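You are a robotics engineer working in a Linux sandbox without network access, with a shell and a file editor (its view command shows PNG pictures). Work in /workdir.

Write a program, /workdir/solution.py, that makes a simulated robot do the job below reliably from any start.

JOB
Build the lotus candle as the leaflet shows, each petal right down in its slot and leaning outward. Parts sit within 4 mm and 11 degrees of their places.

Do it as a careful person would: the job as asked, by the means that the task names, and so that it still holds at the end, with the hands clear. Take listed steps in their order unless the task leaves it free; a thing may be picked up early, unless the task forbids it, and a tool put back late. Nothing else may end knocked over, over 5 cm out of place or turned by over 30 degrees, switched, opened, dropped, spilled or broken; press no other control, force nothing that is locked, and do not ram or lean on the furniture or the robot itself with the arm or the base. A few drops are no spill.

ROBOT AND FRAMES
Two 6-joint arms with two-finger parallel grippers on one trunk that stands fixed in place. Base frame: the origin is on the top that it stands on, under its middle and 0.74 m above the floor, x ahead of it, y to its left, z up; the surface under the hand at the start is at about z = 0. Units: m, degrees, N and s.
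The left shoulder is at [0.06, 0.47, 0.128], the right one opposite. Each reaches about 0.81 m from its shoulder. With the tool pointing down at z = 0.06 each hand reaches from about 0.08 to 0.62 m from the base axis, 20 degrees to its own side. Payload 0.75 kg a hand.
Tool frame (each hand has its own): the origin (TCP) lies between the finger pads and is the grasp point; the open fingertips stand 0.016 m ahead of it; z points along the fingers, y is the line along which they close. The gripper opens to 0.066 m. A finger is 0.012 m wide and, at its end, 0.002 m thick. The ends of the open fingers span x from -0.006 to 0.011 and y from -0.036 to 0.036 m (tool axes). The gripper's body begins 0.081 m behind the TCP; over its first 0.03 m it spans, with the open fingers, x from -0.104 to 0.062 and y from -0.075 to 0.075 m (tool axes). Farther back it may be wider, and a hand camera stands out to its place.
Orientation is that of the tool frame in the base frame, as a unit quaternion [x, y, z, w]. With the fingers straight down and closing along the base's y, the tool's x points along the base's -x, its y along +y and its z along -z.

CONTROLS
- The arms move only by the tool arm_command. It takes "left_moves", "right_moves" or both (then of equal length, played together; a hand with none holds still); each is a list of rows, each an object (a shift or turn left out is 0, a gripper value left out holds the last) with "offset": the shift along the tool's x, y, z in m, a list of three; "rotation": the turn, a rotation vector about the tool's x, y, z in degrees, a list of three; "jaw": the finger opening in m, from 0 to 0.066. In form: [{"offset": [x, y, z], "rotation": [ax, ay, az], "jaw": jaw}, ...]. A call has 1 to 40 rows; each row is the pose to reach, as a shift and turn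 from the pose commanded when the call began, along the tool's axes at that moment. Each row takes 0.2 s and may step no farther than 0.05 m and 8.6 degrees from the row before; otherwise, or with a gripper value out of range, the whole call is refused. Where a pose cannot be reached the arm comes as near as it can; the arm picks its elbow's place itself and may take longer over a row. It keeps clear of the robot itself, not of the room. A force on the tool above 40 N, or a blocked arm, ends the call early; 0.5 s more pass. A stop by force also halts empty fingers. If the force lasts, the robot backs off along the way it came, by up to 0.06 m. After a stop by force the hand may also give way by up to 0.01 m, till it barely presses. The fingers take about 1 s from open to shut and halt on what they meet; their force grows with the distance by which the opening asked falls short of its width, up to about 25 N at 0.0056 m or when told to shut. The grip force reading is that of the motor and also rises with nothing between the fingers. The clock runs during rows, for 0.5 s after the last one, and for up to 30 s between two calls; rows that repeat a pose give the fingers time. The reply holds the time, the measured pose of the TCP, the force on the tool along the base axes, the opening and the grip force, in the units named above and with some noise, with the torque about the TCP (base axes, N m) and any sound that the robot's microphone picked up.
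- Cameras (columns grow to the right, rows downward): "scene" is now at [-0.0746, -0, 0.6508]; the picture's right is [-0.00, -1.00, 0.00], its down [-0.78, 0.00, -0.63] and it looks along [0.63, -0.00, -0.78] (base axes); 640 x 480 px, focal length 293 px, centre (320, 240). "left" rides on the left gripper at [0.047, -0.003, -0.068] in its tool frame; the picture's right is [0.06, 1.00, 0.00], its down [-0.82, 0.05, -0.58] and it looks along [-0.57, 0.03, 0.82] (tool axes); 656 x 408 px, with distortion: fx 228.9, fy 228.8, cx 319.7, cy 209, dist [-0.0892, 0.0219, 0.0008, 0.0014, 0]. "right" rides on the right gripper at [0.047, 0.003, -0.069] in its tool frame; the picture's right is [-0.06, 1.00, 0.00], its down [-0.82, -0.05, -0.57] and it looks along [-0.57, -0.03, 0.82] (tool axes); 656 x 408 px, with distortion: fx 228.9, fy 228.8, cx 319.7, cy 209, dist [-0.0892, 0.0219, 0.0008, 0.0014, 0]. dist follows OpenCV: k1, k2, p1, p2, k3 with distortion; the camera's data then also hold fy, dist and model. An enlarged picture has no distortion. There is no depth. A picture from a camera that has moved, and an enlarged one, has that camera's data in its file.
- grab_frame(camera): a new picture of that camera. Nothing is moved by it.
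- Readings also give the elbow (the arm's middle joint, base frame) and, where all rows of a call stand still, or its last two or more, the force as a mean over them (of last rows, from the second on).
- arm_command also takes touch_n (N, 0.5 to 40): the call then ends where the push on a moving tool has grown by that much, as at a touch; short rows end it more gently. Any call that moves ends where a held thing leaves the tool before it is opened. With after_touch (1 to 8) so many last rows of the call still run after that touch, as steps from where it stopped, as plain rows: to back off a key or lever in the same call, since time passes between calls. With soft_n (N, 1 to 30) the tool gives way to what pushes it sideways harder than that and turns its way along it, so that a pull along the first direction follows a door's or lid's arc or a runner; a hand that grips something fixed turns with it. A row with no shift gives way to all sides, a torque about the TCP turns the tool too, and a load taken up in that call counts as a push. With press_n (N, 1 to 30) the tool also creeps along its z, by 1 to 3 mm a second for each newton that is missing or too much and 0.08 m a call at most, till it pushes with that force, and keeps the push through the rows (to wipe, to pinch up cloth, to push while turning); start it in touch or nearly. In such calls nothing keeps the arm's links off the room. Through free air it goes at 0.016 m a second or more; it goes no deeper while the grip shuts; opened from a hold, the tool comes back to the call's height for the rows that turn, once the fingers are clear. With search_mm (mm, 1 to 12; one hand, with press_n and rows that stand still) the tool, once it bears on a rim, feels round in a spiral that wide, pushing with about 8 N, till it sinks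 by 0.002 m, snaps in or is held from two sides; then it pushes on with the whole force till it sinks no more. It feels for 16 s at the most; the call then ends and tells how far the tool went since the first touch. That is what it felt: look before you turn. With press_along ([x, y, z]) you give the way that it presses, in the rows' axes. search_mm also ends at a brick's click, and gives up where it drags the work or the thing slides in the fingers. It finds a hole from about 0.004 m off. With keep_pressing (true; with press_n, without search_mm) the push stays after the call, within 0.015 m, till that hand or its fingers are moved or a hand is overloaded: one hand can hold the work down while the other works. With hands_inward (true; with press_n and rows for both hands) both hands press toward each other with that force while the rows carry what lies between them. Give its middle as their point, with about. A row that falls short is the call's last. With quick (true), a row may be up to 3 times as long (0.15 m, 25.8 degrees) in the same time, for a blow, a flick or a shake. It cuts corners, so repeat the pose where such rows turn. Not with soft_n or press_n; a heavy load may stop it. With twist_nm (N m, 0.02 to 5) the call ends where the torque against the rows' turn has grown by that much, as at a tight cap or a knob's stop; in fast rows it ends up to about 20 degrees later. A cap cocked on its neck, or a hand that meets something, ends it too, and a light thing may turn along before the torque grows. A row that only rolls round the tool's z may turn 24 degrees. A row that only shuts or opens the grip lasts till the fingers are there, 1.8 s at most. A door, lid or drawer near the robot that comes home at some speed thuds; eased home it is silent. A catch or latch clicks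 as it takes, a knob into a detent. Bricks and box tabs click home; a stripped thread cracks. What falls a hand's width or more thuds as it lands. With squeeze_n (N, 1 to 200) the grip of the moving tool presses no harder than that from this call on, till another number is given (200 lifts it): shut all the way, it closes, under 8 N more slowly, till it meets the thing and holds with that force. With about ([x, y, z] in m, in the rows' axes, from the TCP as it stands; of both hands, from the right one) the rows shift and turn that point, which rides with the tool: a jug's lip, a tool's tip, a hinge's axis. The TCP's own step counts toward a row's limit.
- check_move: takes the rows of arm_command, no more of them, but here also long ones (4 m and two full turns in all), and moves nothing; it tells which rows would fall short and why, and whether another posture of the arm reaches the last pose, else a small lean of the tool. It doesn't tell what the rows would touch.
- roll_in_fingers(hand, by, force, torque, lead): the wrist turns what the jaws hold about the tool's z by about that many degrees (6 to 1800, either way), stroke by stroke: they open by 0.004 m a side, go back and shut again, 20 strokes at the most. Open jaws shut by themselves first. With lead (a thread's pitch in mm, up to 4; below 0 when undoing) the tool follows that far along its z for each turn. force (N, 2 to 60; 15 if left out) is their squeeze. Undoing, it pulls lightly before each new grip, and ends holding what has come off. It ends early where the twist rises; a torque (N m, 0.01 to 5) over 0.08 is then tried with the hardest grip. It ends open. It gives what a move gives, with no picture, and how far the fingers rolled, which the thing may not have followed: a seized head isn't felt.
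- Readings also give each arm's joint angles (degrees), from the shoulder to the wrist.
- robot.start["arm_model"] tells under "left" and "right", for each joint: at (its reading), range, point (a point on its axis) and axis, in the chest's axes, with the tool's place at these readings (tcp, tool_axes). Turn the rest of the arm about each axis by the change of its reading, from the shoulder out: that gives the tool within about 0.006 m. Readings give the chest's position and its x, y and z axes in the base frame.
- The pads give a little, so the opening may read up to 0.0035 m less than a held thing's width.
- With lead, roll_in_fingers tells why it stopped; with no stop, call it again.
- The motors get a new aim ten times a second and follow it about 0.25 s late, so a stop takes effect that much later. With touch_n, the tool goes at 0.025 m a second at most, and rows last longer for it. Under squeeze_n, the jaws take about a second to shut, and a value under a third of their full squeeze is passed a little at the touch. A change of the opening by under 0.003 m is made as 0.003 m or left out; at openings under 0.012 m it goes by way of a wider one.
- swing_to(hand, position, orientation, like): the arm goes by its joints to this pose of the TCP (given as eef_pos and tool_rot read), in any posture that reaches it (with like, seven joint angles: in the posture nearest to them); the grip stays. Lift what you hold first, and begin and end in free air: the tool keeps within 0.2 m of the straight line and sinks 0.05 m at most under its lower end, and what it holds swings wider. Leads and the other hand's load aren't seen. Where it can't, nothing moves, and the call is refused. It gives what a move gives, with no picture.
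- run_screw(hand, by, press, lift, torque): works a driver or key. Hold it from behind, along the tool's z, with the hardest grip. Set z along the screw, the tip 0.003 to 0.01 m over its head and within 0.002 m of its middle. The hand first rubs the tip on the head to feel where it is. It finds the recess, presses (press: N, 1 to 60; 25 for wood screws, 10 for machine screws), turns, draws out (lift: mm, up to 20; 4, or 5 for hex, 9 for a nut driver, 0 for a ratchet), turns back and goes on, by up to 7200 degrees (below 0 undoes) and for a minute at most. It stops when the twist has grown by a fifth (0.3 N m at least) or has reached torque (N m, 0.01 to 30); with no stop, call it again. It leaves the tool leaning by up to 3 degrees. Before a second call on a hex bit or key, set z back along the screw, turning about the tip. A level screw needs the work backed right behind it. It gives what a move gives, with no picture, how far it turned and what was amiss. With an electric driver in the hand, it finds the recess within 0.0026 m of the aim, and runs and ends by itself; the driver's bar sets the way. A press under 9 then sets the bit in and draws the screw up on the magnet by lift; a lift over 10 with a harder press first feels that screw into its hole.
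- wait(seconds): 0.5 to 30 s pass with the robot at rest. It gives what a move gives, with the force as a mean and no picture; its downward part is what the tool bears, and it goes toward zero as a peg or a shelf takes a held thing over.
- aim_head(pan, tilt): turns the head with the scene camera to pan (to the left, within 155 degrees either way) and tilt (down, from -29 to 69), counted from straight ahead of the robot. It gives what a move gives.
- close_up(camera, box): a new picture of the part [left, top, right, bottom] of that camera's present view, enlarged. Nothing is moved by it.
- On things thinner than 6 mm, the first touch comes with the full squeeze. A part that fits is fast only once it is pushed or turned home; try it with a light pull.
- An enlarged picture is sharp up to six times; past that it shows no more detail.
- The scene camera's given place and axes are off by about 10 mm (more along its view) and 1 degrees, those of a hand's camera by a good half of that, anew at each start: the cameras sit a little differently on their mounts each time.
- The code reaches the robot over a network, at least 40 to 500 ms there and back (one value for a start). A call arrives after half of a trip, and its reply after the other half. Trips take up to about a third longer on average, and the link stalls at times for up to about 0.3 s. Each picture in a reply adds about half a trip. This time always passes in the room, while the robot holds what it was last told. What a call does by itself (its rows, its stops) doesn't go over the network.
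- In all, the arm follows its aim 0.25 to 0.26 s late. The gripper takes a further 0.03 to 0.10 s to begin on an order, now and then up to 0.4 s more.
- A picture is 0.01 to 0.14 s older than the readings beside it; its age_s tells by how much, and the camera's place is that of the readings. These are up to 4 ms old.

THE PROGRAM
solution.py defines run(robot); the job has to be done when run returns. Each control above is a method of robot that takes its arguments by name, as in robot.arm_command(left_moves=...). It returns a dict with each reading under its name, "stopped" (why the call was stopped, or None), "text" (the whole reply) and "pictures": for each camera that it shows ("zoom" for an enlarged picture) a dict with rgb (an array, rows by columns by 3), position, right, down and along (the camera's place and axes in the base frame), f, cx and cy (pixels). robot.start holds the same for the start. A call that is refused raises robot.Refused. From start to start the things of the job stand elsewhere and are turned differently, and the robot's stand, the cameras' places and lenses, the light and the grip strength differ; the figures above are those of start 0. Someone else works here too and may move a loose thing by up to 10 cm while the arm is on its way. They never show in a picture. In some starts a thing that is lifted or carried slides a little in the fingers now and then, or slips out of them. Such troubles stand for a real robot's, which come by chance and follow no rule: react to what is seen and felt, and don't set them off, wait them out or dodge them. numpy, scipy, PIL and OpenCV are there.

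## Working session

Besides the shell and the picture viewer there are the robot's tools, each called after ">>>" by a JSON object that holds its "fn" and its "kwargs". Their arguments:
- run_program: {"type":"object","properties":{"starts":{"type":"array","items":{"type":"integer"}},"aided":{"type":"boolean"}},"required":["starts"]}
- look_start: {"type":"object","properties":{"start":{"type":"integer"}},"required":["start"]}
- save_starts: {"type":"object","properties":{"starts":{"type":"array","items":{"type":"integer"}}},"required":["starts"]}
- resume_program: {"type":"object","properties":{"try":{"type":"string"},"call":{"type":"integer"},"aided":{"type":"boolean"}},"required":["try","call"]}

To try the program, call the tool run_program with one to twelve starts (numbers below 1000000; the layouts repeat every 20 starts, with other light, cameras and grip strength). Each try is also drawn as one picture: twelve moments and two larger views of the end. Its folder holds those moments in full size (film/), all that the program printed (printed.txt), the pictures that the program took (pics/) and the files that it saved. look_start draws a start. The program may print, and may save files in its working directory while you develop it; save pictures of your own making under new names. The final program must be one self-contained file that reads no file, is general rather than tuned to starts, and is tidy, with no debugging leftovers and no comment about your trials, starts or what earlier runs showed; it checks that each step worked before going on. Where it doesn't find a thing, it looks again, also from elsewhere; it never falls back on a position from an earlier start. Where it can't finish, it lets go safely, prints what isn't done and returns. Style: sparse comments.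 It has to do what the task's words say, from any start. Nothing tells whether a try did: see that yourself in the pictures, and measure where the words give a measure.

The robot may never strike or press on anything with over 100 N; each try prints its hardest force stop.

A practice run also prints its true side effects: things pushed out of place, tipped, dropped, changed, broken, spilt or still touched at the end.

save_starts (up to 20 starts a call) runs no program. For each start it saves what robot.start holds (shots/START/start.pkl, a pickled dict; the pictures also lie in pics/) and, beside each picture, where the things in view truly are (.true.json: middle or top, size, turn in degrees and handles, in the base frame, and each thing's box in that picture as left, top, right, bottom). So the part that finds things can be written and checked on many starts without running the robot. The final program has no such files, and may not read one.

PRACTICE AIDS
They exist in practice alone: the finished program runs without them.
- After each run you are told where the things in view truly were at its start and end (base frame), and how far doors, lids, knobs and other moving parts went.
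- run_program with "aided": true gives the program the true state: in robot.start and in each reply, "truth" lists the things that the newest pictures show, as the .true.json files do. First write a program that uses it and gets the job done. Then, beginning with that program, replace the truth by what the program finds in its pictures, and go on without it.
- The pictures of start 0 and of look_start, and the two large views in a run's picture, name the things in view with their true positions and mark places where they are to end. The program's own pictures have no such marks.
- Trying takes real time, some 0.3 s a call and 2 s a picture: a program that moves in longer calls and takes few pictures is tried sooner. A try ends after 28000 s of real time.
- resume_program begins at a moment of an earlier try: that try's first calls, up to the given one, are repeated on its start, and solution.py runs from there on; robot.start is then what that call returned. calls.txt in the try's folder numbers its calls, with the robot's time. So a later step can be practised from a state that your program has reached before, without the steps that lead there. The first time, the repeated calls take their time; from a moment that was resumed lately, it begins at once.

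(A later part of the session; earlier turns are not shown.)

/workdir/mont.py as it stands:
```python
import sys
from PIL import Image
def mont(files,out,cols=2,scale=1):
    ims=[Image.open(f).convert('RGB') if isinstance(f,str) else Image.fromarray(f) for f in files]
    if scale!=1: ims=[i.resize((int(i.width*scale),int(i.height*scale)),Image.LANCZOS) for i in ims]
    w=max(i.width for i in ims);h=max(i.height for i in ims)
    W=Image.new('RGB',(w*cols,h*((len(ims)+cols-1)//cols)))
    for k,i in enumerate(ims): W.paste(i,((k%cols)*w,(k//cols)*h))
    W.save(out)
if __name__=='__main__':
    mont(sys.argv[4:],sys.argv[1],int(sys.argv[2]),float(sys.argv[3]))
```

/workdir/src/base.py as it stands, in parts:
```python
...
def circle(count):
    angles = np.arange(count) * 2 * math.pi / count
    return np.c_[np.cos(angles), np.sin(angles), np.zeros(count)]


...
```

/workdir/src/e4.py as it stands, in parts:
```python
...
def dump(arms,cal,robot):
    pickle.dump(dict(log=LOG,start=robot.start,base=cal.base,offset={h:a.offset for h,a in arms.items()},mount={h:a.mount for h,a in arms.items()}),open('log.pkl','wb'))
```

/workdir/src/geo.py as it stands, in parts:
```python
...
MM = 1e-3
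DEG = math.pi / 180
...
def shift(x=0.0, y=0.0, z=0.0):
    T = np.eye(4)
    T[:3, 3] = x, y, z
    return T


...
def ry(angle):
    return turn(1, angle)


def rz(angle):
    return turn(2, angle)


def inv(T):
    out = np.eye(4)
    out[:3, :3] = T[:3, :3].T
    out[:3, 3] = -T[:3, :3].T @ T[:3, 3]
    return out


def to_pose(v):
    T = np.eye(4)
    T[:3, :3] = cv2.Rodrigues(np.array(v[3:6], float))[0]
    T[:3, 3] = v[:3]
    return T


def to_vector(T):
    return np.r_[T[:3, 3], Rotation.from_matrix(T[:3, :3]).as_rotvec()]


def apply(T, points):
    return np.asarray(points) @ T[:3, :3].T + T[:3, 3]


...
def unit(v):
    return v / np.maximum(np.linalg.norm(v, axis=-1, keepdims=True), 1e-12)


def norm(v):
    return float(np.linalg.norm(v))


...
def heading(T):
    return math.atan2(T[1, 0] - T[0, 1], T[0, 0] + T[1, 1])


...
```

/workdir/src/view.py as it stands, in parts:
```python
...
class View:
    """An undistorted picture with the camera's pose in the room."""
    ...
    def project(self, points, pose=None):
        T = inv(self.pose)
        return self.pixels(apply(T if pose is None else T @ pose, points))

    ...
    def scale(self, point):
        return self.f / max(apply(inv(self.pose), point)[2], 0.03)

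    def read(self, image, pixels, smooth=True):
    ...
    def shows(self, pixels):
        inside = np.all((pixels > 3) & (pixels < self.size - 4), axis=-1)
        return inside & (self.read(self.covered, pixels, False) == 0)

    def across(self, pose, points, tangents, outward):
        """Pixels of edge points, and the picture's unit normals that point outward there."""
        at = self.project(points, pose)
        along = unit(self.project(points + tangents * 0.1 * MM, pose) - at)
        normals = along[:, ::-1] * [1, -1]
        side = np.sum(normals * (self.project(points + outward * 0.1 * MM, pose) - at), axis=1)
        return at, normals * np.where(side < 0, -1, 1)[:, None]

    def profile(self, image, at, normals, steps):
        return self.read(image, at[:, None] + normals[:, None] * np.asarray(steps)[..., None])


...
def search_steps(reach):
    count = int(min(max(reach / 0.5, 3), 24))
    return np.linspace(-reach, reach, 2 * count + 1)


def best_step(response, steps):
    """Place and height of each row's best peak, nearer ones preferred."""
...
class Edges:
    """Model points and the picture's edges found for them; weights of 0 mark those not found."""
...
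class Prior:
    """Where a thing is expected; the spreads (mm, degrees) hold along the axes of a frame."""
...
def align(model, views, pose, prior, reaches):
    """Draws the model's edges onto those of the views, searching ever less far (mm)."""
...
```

View /workdir/v/a.png

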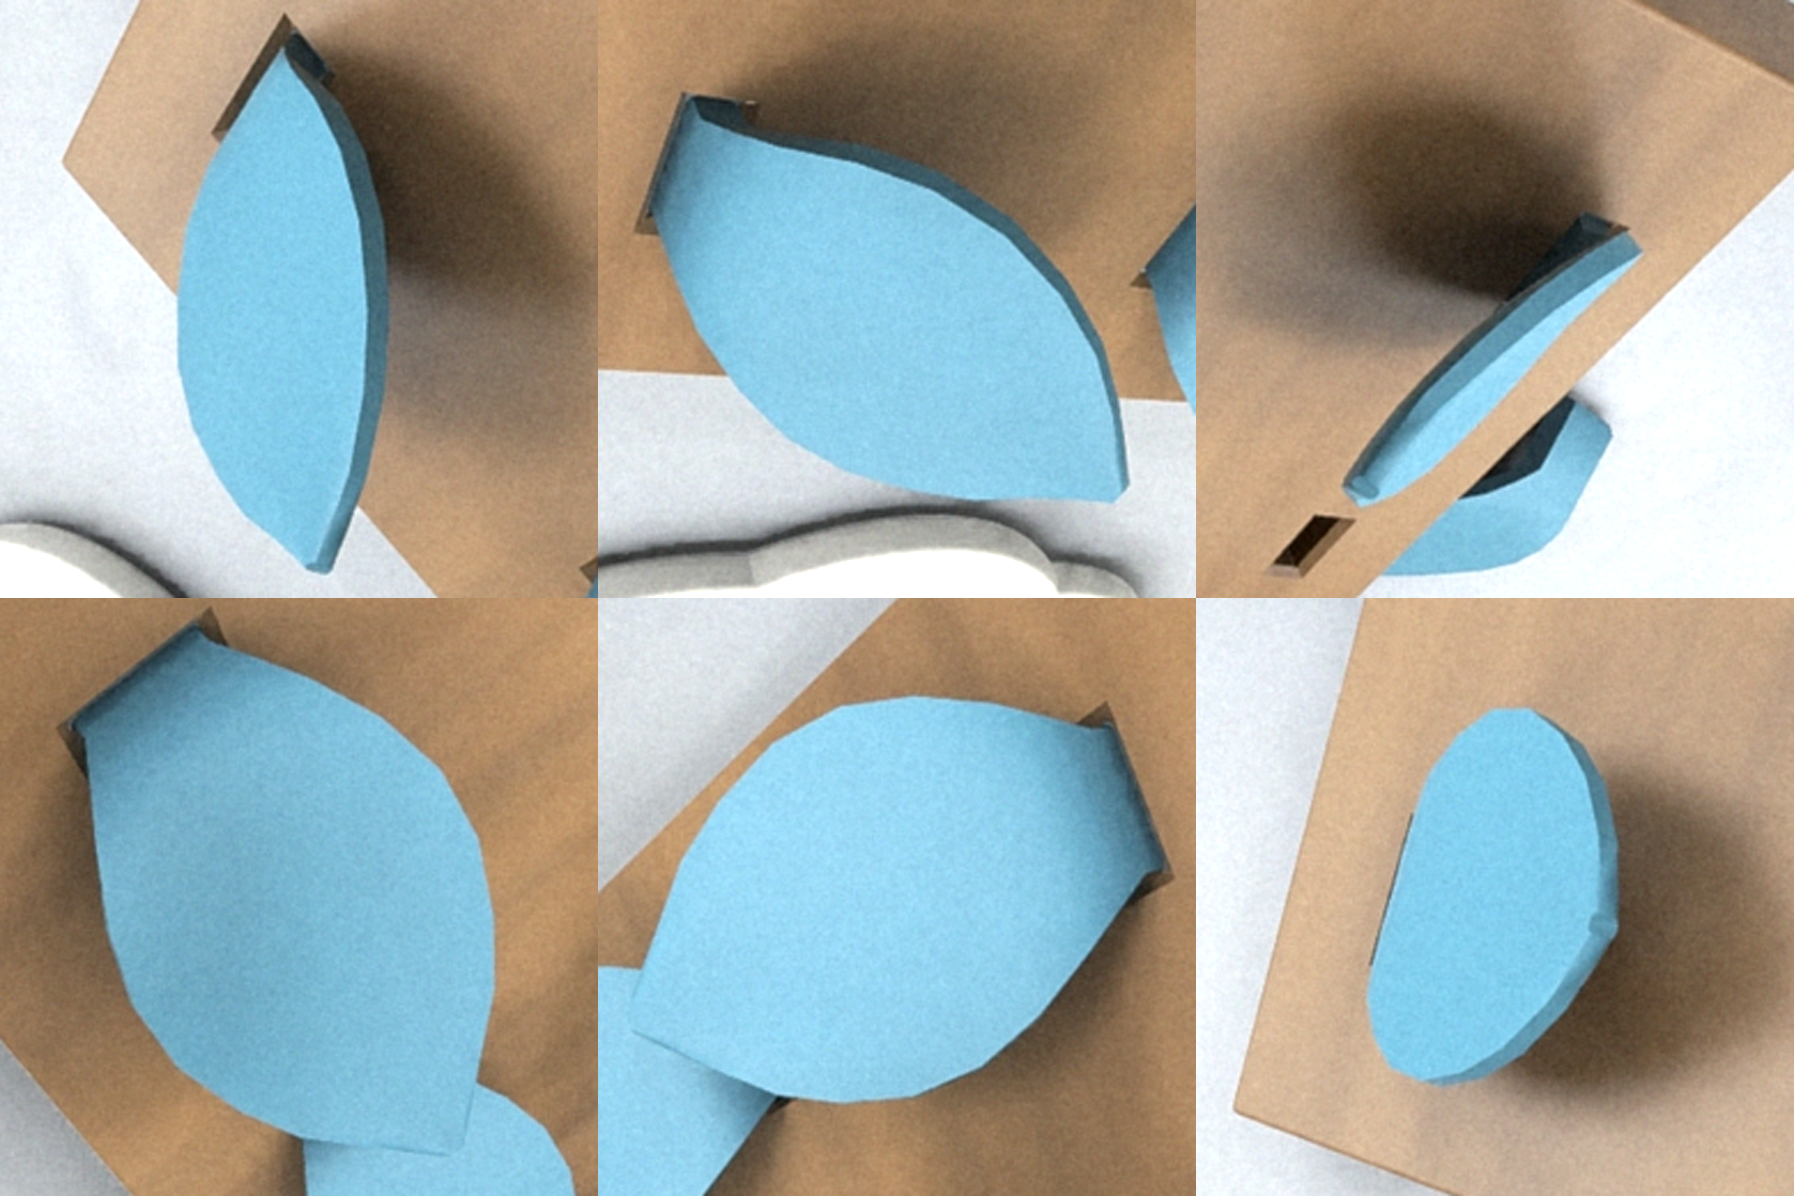

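```bash
cd /workdir && cat > src/petal.py <<'EOF'


# ---------------------------------------------------------------- petals

# Sections from the foot of the tab to the tip (mm): outward, up, half width, half thickness.
SECTIONS = {}


class PetalModel:
    """Its frame stands at the foot of the tab: z up the tab, x the way that the blade leans."""

    def __init__(self, kind, sections=None):
        self.kind = kind
        x, z, wide, thick = np.array(SECTIONS[kind] if sections is None else sections, float).T * MM
        spine = np.c_[x, 0 * x, z]
        along = unit(np.diff(spine, axis=0))
        along = unit(np.vstack([along[:1], along]) + np.vstack([along, along[-1:]]))
        back = along[:, ::-1] * [1, 0, -1] * thick[:, None]
        side = np.outer(wide, [0, 1, 0])
        self.spine, self.wide, self.along = spine, wide, along
        C = self.corners = np.stack([spine - back - side, spine + back - side, spine + back + side, spine - back + side], 1)
        after = np.roll(C, -1, 1)
        faces = unit(np.cross(after[1:] - C[:-1], C[1:] - after[:-1]))
        caps = np.vstack([np.tile(-along[0], (1, 4, 1)), faces, np.tile(along[-1], (1, 4, 1))])
        starts = np.vstack([C[:-1], C]).reshape(-1, 3)
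        ends = np.vstack([C[1:], after]).reshape(-1, 3)
        normals = np.stack([np.vstack([np.roll(faces, 1, 1), caps[:-1]]), np.vstack([faces, caps[1:]])], 2).reshape(-1, 2, 3)
        counts = getattr(self, "counts", None)
        counts = np.maximum(np.round(np.linalg.norm(ends - starts, axis=1) / (2 * MM)), 1).astype(int) if counts is None else counts
        self.counts = counts
        owner = np.repeat(np.arange(len(counts)), counts)
        share = np.concatenate([(np.arange(n) + 0.5) / n for n in counts])
        self.points = starts[owner] + (ends - starts)[owner] * share[:, None]
        self.tangents = unit(ends - starts)[owner]
        self.normals = normals[owner]
        self.lowest = -1.0

    def mask(self, view, pose, origin=(0, 0), shape=None, zoom=1.0):
        image = np.zeros(view.covered.shape if shape is None else shape, np.uint8)
        at = np.round((view.project(self.corners, pose) - origin) * zoom * 16).astype(np.int32)
        for a, b in zip(at, at[1:]):
            cv2.fillConvexPoly(image, cv2.convexHull(np.vstack([a, b])), 1, shift=4)
        return image

    def rim(self, view, pose):
        """Indices, pixels and normals of the points on the silhouette."""
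        sight = self.points - apply(inv(pose), view.pose[:3, 3])
        facing = np.einsum("ijk,ik->ij", self.normals, sight)
        index = np.flatnonzero((facing[:, 0] * facing[:, 1] < 0) & (self.points[:, 2] > self.lowest))
        at, normals = view.across(pose, self.points[index], self.tangents[index], self.normals[index].sum(1))
        corners = view.project(self.corners, pose).reshape(-1, 2)
        zoom = 200 / max(np.ptp(corners, axis=0).max(), 1)
        origin = corners.min(0) - 5 / zoom
        probe = np.round((at - origin) * zoom + 2 * normals).astype(int).clip(0, 211)
        keep = (self.mask(view, pose, origin, (212, 212), zoom)[probe[:, 1], probe[:, 0]] == 0)
        keep &= view.shows(at + 3 * normals) & view.shows(at - 3 * normals)
        return index[keep], at[keep], normals[keep]

    def outline(self, view, pose):
        return *self.rim(view, pose)[1:], view.share(self.kind)

    def match(self, view, pose, reach, fine):
        index, at, normals = self.rim(view, pose)
        steps = search_steps(reach)
        half = max(1.0, steps[1] - steps[0])
        share = view.share(self.kind)
        drop = view.profile(share, at, normals, steps - half - 1) - view.profile(share, at, normals, steps + half + 1)
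        inner, outer = (view.profile(view.rgb, at, normals, steps + side * 0.7 * half) for side in (-1, 1))
        contrast = np.linalg.norm(outer - inner, axis=-1)
        if fine:
            offsets, high = best_step(contrast * (drop > 0.3), steps)
            weights = np.clip(high / 12 - 0.3, 0, 1)
        else:
            offsets, high = best_step(np.maximum(drop, 0) * contrast / (contrast + 10), steps)
            weights = np.clip(high * 2 - 0.2, 0, 1)
        edges = Edges(view, self.points[index], at, normals, offsets, weights)
        edges.index = index
        return edges
EOF
cat > lib.py <<'EOF'
import sys,pickle
import numpy as np
np.set_printoptions(precision=2,suppress=True,linewidth=200)
def load(*names):
    g={}
    for n in names: exec(compile(open(f'/workdir/src/{n}.py').read(),f'src/{n}.py','exec'),g)
    return g
EOF
cat > fitpetal.py <<'EOF'
from lib import *
globals().update(load('geo','kin','view','base','petal'))
from mont import mont
from scipy.optimize import least_squares
d=pickle.load(open('runs/010_start5/log.pkl','rb'))
kind=sys.argv[1]
ang,L,W={'blue':(44.3,56.9,20.5),'pink':(27.3,53,18.5),'white':(12.3,47.7,15.5)}[kind]
s=np.linspace(0,1,13)[1:]
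wp=np.interp(s,[0,.1,.25,.42,.6,.8,1],[8/W,.62,.88,1,.9,.55,.05])*W
S=np.array([[0,0,8,2],[0,13,8,2]]+[[L*t*np.sin(ang*DEG),14+L*t*np.cos(ang*DEG),w,1.8] for t,w in zip(s,wp)])
pt={'blue':[.287,.186],'pink':[.247,-.214],'white':[.381,-.21]}[kind]
T=[t for t in d['start']['truth'] if 'petal' in t['name']]
t=min(T,key=lambda t:norm(np.array(t['centre'][:2])-pt));print(t)
yaw=(t['yaw']+90)*DEG if norm(np.array(t['centre'][:2])-pt)<.01 else -2*DEG
m=PetalModel(kind,S);m.lowest=.016
pose=shift(*pt,0.007)@rz(yaw)@shift(-S[-1,0]/2*MM)
V=[View(e['p'],e['pose'],e['cast']) for e in d['log'] if e['tag']==kind]
fit=align(m,V,pose,Prior(pose,10,8),[8,6,4,3,2,1.5,1]);pose=fit.pose
print(fit.score,to_vector(pose)[:3]*1e3,Rotation.from_matrix(pose[:3,:3]).as_euler('ZYX')/DEG)
n=len(S)
def shape(x):
    Q=S.copy();Q[2:,0]+=x[:n-2]*np.cos(ang*DEG);Q[2:,1]-=x[:n-2]*np.sin(ang*DEG);Q[2:,2]+=x[n-2:2*n-4];Q[2:,3]+=x[-2]*(1-s)+x[-3]*s
    Q[2:,0]+=x[-1]*s*np.sin(ang*DEG);Q[2:,1]+=x[-1]*s*np.cos(ang*DEG);return Q
x=np.zeros(2*n-1);dv=np.zeros((len(V),6));p=np.zeros(3)
P0=[v.pose.copy() for v in V]
def pp(p): return pose@to_pose([0,p[0]*MM,0,p[1]*DEG,0,p[2]*DEG])
def vp(i,e): return P0[i]@to_pose([e[0]*MM,e[1]*MM,0,0,0,0])
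z=np.zeros(len(x)+3+2*len(V))
for reach in(2,1.5,1,.8,.6,.5):
    m.__init__(kind,shape(z[:len(x)]));m.lowest=.016
    for i,v in enumerate(V): v.pose=vp(i,z[len(x)+3+2*i:][:2])
    E=[m.match(v,pp(z[len(x):]),reach*v.scale(pose[:3,3])*MM,reach<1.2) for v in V]
    def res(z):
        m.__init__(kind,shape(z[:len(x)]));out=[]
        for i,(v,e) in enumerate(zip(V,E)):
            v.pose=vp(i,z[len(x)+3+2*i:][:2])
            out.append(np.sum((v.project(m.points[e.index],pp(z[len(x):]))-e.targets)*e.normals,1)*e.weights**.5)
        return np.concatenate(out+[np.diff(z[:n-2],2)*1.5,z[:len(x)]*.05,z[len(x)+3:]*2])
    r=least_squares(res,z,loss='cauchy',f_scale=.5,max_nfev=8);z=r.x;print(reach,np.median(abs(r.fun)),len(r.fun))
res(z);Q=shape(z[:len(x)]);print(Q);print(z[len(x):])
P=pp(z[len(x):]);print(apply(P,m.spine)[:,2]*1e3,np.ptp(m.corners.reshape(-1,3),axis=0)*1e3)
print(np.arctan2(np.diff(Q[:,0]),np.diff(Q[:,1]))/DEG)
pickle.dump((Q,P),open(f'v/{kind}.pkl','wb'))
ims=[];m.lowest=.016
for v in V[:8]:
    e=m.match(v,P,2,True);c=v.project(m.spine[7],P);o=c-110;k=2
    im=cv2.warpAffine(v.rgb,np.array([[k,0,-o[0]*k],[0,k,-o[1]*k]]),(440,440)).astype(np.uint8)
    for a,w in zip(v.project(e.points,P),e.weights): cv2.circle(im,tuple(np.round((a-o)*k*16).astype(int)),20,(255,0,0) if w>.2 else(255,255,0),-1,shift=4)
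    ims.append(im)
mont(ims,f'v/fit_{kind}.png',4)
EOF
for k in blue pink white; do python3 fitpetal.py $k; done; python3 mont.py v/a.png 1 0.8 v/fit_blue.png v/fit_pink.png v/fit_white.png
```

```text
{'name': 'lotus petal', 'centre': [0.287, 0.186, 0.035], 'size': [0.041, 0.043, 0.056], 'yaw': -90.0, 'tilt': 4, 'foot_top_z': [0.006, 0.064]}
0.44359756097560976 [259.39 188.13  12.48] [-0.39 10.29 -0.99]
2 0.25844014760200457 714
1.5 0.21264066140624632 701
1 0.22336274502111403 705
0.8 0.20077248796974423 716
0.6 0.17546634388250376 719
0.5 0.1818630488826175 717
[[ 0.    0.    8.    2.  ]
 [ 0.   13.    8.    2.  ]
 [ 3.87 16.75 13.13  1.67]
 [ 6.56 20.67 15.92  1.62]
 [ 9.48 24.35 18.39  1.57]
 [12.57 27.87 20.05  1.53]
 [15.79 31.26 20.49  1.48]
 [19.19 34.48 20.48  1.43]
 [22.63 37.66 19.14  1.38]
 [26.06 40.85 17.37  1.33]
 [29.39 44.13 14.66  1.29]
 [32.75 47.38 10.65  1.24]
 [35.54 51.2   5.72  1.19]
 [37.94 55.39  0.64  1.14]]
[ 0.71  0.94 -0.01 -0.24  0.11 -0.24  0.11 -0.29  0.06 -0.18  0.19 -0.23 -0.02  0.29 -0.17 -0.01  0.02  0.28  0.2   0.53 -0.07  0.04 -0.07]
[12.47 25.26 28.26 31.64 34.73 37.64 40.41 42.96 45.48 48.   50.64 53.24 56.5  60.19] [40.93 40.98 55.96]
[ 0.   45.91 34.4  38.52 41.27 43.52 46.57 47.2  47.11 45.4  45.98 36.08 29.81]
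{'name': 'lotus petal', 'centre': [0.247, -0.214, 0.039], 'size': [0.037, 0.028, 0.062], 'yaw': -92.0, 'tilt': 4, 'foot_top_z': [0.007, 0.071]}
0.5241264559068219 [ 228.22 -210.19   11.13] [-2.13  7.55  0.89]
2 0.23769821225569837 658
1.5 0.21781214475133673 653
1 0.22617173905667606 651
0.8 0.21565120329220738 643
0.6 0.19557311738379735 647
0.5 0.19476001967020368 647
[[ 0.    0.    8.    2.  ]
 [ 0.   13.    8.    2.  ]
 [ 2.27 17.81 11.21  1.78]
 [ 3.72 22.04 13.86  1.74]
 [ 5.28 26.21 16.35  1.69]
 [ 7.06 30.27 17.9   1.64]
 [ 8.99 34.26 18.46  1.6 ]
 [11.06 38.16 18.43  1.55]
 [13.29 41.99 17.23  1.51]
 [15.53 45.81 15.55  1.46]
 [17.68 49.68 13.18  1.42]
 [19.94 53.5   9.56  1.37]
 [21.63 57.6   5.07  1.33]
 [23.1  61.82  0.56  1.28]]
[-0.27 -0.93 -0.01 -0.96  0.57  0.04  0.27 -0.52  0.61  1.33  0.6   0.54  0.87  0.85 -0.36  0.14  0.21 -1.01  0.03 -0.11  0.05 -1.03 -0.  ]
[11.13 24.01 28.48 32.49 36.42 40.21 43.9  47.51 51.01 54.5  58.06 61.54 65.39 69.38] [26.31 36.93 62.24]
[ 0.   25.31 18.83 20.57 23.71 25.76 27.91 30.2  30.49 29.   30.59 22.4  19.21]
{'name': 'lotus petal', 'centre': [0.381, -0.21, 0.038], 'size': [0.031, 0.014, 0.061], 'yaw': -92.0, 'tilt': 4, 'foot_top_z': [0.007, 0.069]}
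0.5311909262759924 [ 369.23 -207.      9.32] [-2.32  6.52 -0.52]
2 0.25528935923128193 586
1.5 0.24581312775061842 592
1 0.23502341599733118 589
0.8 0.2170371693584684 584
0.6 0.2127662134587003 587
0.5 0.19162267891134466 588
[[ 0.    0.    8.    2.  ]
 [ 0.   13.    8.    2.  ]
 [ 1.92 17.62  9.41  2.04]
 [ 2.45 21.55 11.86  1.97]
 [ 2.82 25.51 13.75  1.9 ]
 [ 3.32 29.44 15.27  1.83]
 [ 3.84 33.37 15.51  1.76]
 [ 4.64 37.24 15.49  1.69]
 [ 5.61 41.06 14.49  1.62]
 [ 6.56 44.9  13.14  1.55]
 [ 7.59 48.71 11.09  1.48]
 [ 8.63 52.53  8.    1.41]
 [ 9.3  56.42  4.27  1.35]
 [ 9.76 60.36  0.66  1.28]]
[-0.02  0.33  0.   -0.31  0.1   0.11  0.01 -0.41 -0.02  0.66 -0.15  0.44  0.32  0.02  0.41 -0.15  0.02 -0.43  0.14 -0.03 -0.08 -0.19  0.05]
[ 9.32 22.23 26.61 30.45 34.34 38.19 42.03 45.79 49.48 53.18 56.86 60.53 64.32 68.18] [13.03 31.02 60.51]
[ 0.   22.55  7.7   5.4   7.18  7.55 11.63 14.2  13.92 15.21 15.17  9.82  6.68]
```

View /workdir/v/a.png

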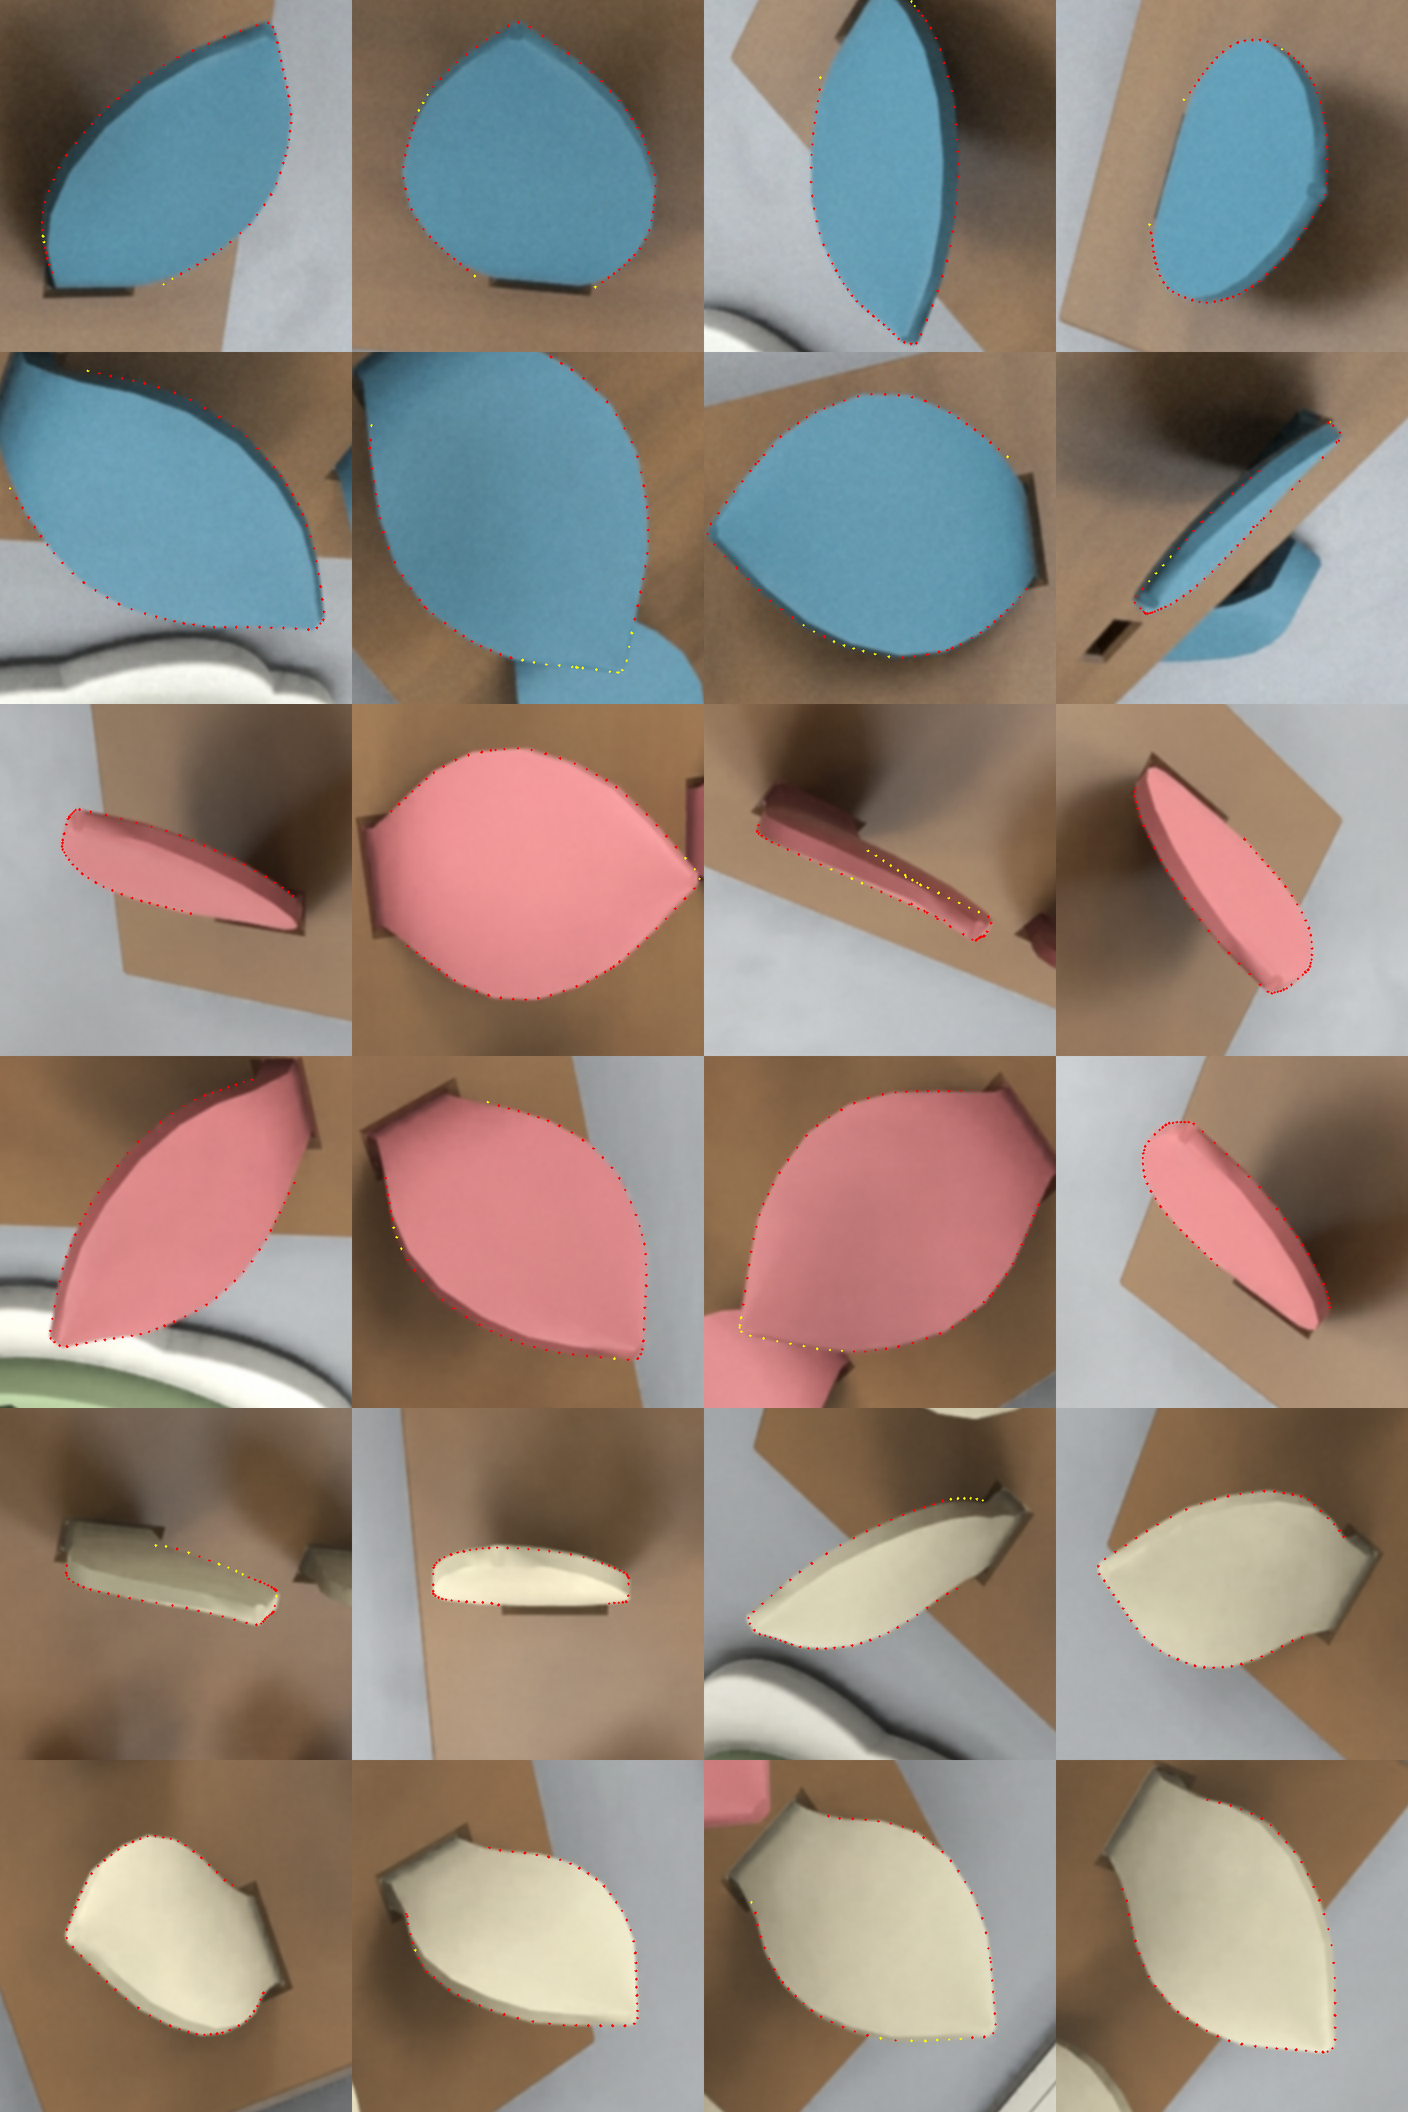

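```bash
cd /workdir && python3 - <<'EOF'
s=open('src/petal.py').read()
s=s.replace('''# Sections from the foot of the tab to the tip (mm): outward, up, half width, half thickness.''','''# Sections from the foot of the tab to the tip (mm): outward, up, half width, half thickness, belly.''')
s=s.replace('x, z, wide, thick = np','x, z, wide, thick, belly = np')
s=s.replace('''        back = along[:, ::-1] * [1, 0, -1] * thick[:, None]
        side = np.outer(wide, [0, 1, 0])
''','''        back = along[:, ::-1] * [1, 0, -1]
        depths = np.outer(thick, [-1, 1, 1, 1, 1, -1]) + np.outer(belly, [0, 0, 1, 1, 0, 0])
        sides = np.outer(wide, [-1, -1, -0.4, 0.4, 1, 1])
''')
s=s.replace('''        C = self.corners = np.stack([spine - back - side, spine + back - side, spine + back + side, spine - back + side], 1)''','''        C = self.corners = spine[:, None] + back[:, None] * depths[..., None] + sides[..., None] * [0, 1, 0]''')
s=s.replace('(1, 4, 1)','(1, 6, 1)')
open('src/petal.py','w').write(s)
EOF
cat > fitpetal.py <<'EOF'
from lib import *
globals().update(load('geo','kin','view','base','petal'))
from mont import mont
from scipy.optimize import least_squares
d=pickle.load(open('runs/010_start5/log.pkl','rb'))
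kind=sys.argv[1]
Q,P=pickle.load(open(f'v/{kind}.pkl','rb'))
pt={'blue':[.287,.186],'pink':[.247,-.214],'white':[.381,-.21]}[kind]
T=[t for t in d['start']['truth'] if 'petal' in t['name']]
t=min(T,key=lambda t:norm(np.array(t['centre'][:2])-pt))
pose=shift(*t['centre'])@rz(heading(P))@ry(4*DEG)@shift(.002-t['size'][1]/2,0,-t['size'][2]/2)
pose[2,3]=.00815
loc=apply(inv(pose)@P,np.c_[Q[:,0],0*Q[:,0],Q[:,1]]*MM)*1e3
pose=pose@shift(y=loc[7,1]*MM)
W=Q[:,2].max()
S=np.vstack([[0,0,8,2,0],[0,12,8,2,0],[.3,15,8.3,2,0],np.c_[loc[2:,0],loc[2:,2],Q[2:,2:],2*(Q[2:,2]/W)**2]])
ang=np.arctan2(S[-1,0],S[-1,1]-14);n=len(S);s=np.linspace(0,1,n-2)
m=PetalModel(kind,S)
V=[View(e['p'],e['pose'],e['cast']) for e in d['log'] if e['tag']==kind]
def shape(x):
    Q=S.copy();Q[2:,0]+=x[:n-2]*np.cos(ang);Q[2:,1]-=x[:n-2]*np.sin(ang);Q[2:,2]+=x[n-2:2*n-4];Q[2:,3]+=x[-2]*(1-s)+x[-3]*s
    Q[:,4]*=1+x[-4]
    Q[2:,0]+=x[-1]*s*np.sin(ang);Q[2:,1]+=x[-1]*s*np.cos(ang);return Q
x=np.zeros(2*n)
P0=[v.pose.copy() for v in V]
def pp(p): return pose@to_pose([0,p[0]*MM,0,p[1]*DEG,0,p[2]*DEG])
def vp(i,e): return P0[i]@to_pose([e[0]*MM,e[1]*MM,0,0,0,0])
z=np.zeros(len(x)+3+2*len(V))
for reach in(2,2,1.5,1,.8,.6,.5):
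    m.__init__(kind,shape(z[:len(x)]));m.lowest=.0135
    for i,v in enumerate(V): v.pose=vp(i,z[len(x)+3+2*i:][:2])
    E=[m.match(v,pp(z[len(x):]),reach*v.scale(pose[:3,3])*MM,reach<1.2) for v in V]
    def res(z):
        m.__init__(kind,shape(z[:len(x)]));out=[]
        for i,(v,e) in enumerate(zip(V,E)):
            v.pose=vp(i,z[len(x)+3+2*i:][:2])
            out.append(np.sum((v.project(m.points[e.index],pp(z[len(x):]))-e.targets)*e.normals,1)*e.weights**.5)
        return np.concatenate(out+[np.diff(z[:n-2],2)*1.,z[:len(x)]*.05,z[len(x)+3:]*2])
    r=least_squares(res,z,loss='cauchy',f_scale=.5,max_nfev=8);z=r.x
print(np.median(abs(r.fun)),len(r.fun))
res(z);Q=shape(z[:len(x)]);print(Q.T);print(z[len(x):][:3])
P=pp(z[len(x):]);print(np.ptp(m.corners.reshape(-1,3),axis=0)*1e3,t['size'])
print(np.arctan2(np.diff(Q[:,0]),np.diff(Q[:,1]))/DEG)
pickle.dump((Q,P),open(f'v/{kind}2.pkl','wb'))
EOF
for k in blue pink white; do python3 fitpetal.py $k; done
```

```text
0.2131890467422547 816
[[ 0.    0.   -2.14 -0.6   2.28  5.58  9.05 12.58 16.34 20.08 23.86 27.56 31.27 34.47 37.4 ]
 [ 0.   12.   17.23 19.92 23.73 27.1  30.27 33.34 36.16 38.98 41.77 44.66 47.53 51.02 54.87]
 [ 8.    8.    9.87 12.92 15.84 18.28 19.94 20.48 20.45 19.18 17.39 14.73 10.73  5.79  0.61]
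 [ 2.    2.    2.02  1.68  1.63  1.58  1.53  1.48  1.42  1.37  1.32  1.27  1.22  1.17  1.11]
 [ 0.    0.    0.    1.23  1.81  2.42  2.87  3.    3.    2.62  2.16  1.54  0.81  0.23  0.  ]]
[ 0.13 -0.03 -0.02]
[42.44 40.96 55.55] [0.041, 0.043, 0.056]
[  0.   -22.26  29.77  37.12  44.45  47.54  48.96  53.18  53.01  53.56  52.02  52.27  42.5   37.22]
0.21489856969989724 769
[[ 0.    0.   -1.66 -1.31  0.61  2.34  4.38  6.53  8.95 11.37 13.87 16.18 18.69 20.59 22.3 ]
 [ 0.   12.   15.88 20.11 24.12 28.2  32.1  35.94 39.63 43.3  46.94 50.67 54.3  58.28 62.38]
 [ 8.    8.    9.01 11.26 14.21 16.51 18.05 18.55 18.53 17.27 15.58 13.24  9.62  5.14  0.67]
 [ 2.    2.    1.87  1.67  1.64  1.61  1.58  1.54  1.51  1.48  1.45  1.42  1.39  1.36  1.33]
 [ 0.    0.    0.    1.    1.53  2.13  2.56  2.72  2.71  2.37  1.93  1.39  0.73  0.2   0.  ]]
[-0.33 -0.07 -0.05]
[27.04 37.09 62.89] [0.037, 0.028, 0.062]
[  0.   -23.19   4.81  25.48  23.01  27.67  29.24  33.18  33.39  34.49  31.86  34.56  25.53  22.73]
0.1949545805252664 684
[[ 0.    0.   -2.28 -2.59 -1.43 -1.23 -0.24  0.51  1.47  2.57  3.75  4.89  6.1   6.96  7.7 ]
 [ 0.   12.   15.42 18.4  22.21 26.18 30.02 33.89 37.7  41.46 45.22 48.98 52.72 56.56 60.44]
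 [ 8.    8.    8.97  8.86 11.97 13.62 15.35 15.55 15.54 14.52 13.14 11.16  8.06  4.32  0.79]
 [ 2.    2.    1.82  1.88  1.83  1.78  1.73  1.68  1.63  1.58  1.53  1.48  1.43  1.38  1.33]
 [ 0.    0.    0.    0.75  1.19  1.59  1.96  2.03  2.02  1.77  1.45  1.04  0.54  0.15  0.  ]]
[ 0.04 -0.12  0.12]
[13.46 31.1  60.69] [0.031, 0.014, 0.061]
[  0.   -33.72  -5.82  16.84   2.99  14.48  10.89  14.1   16.4   17.3   16.9   17.95  12.58  10.81]
```

```bash
cd /workdir && python3 -c "
import pickle,numpy as np
from mont import mont
d=pickle.load(open('runs/010_start5/log.pkl','rb'))
L=[e['p']['rgb'] for e in d['log'] if e['tag'] in('grip','finger')]
mont([(255*(a/255)**.6).astype(np.uint8) for a in L],'v/a.png',3,0.8)
"
```

```text
(no output)
```

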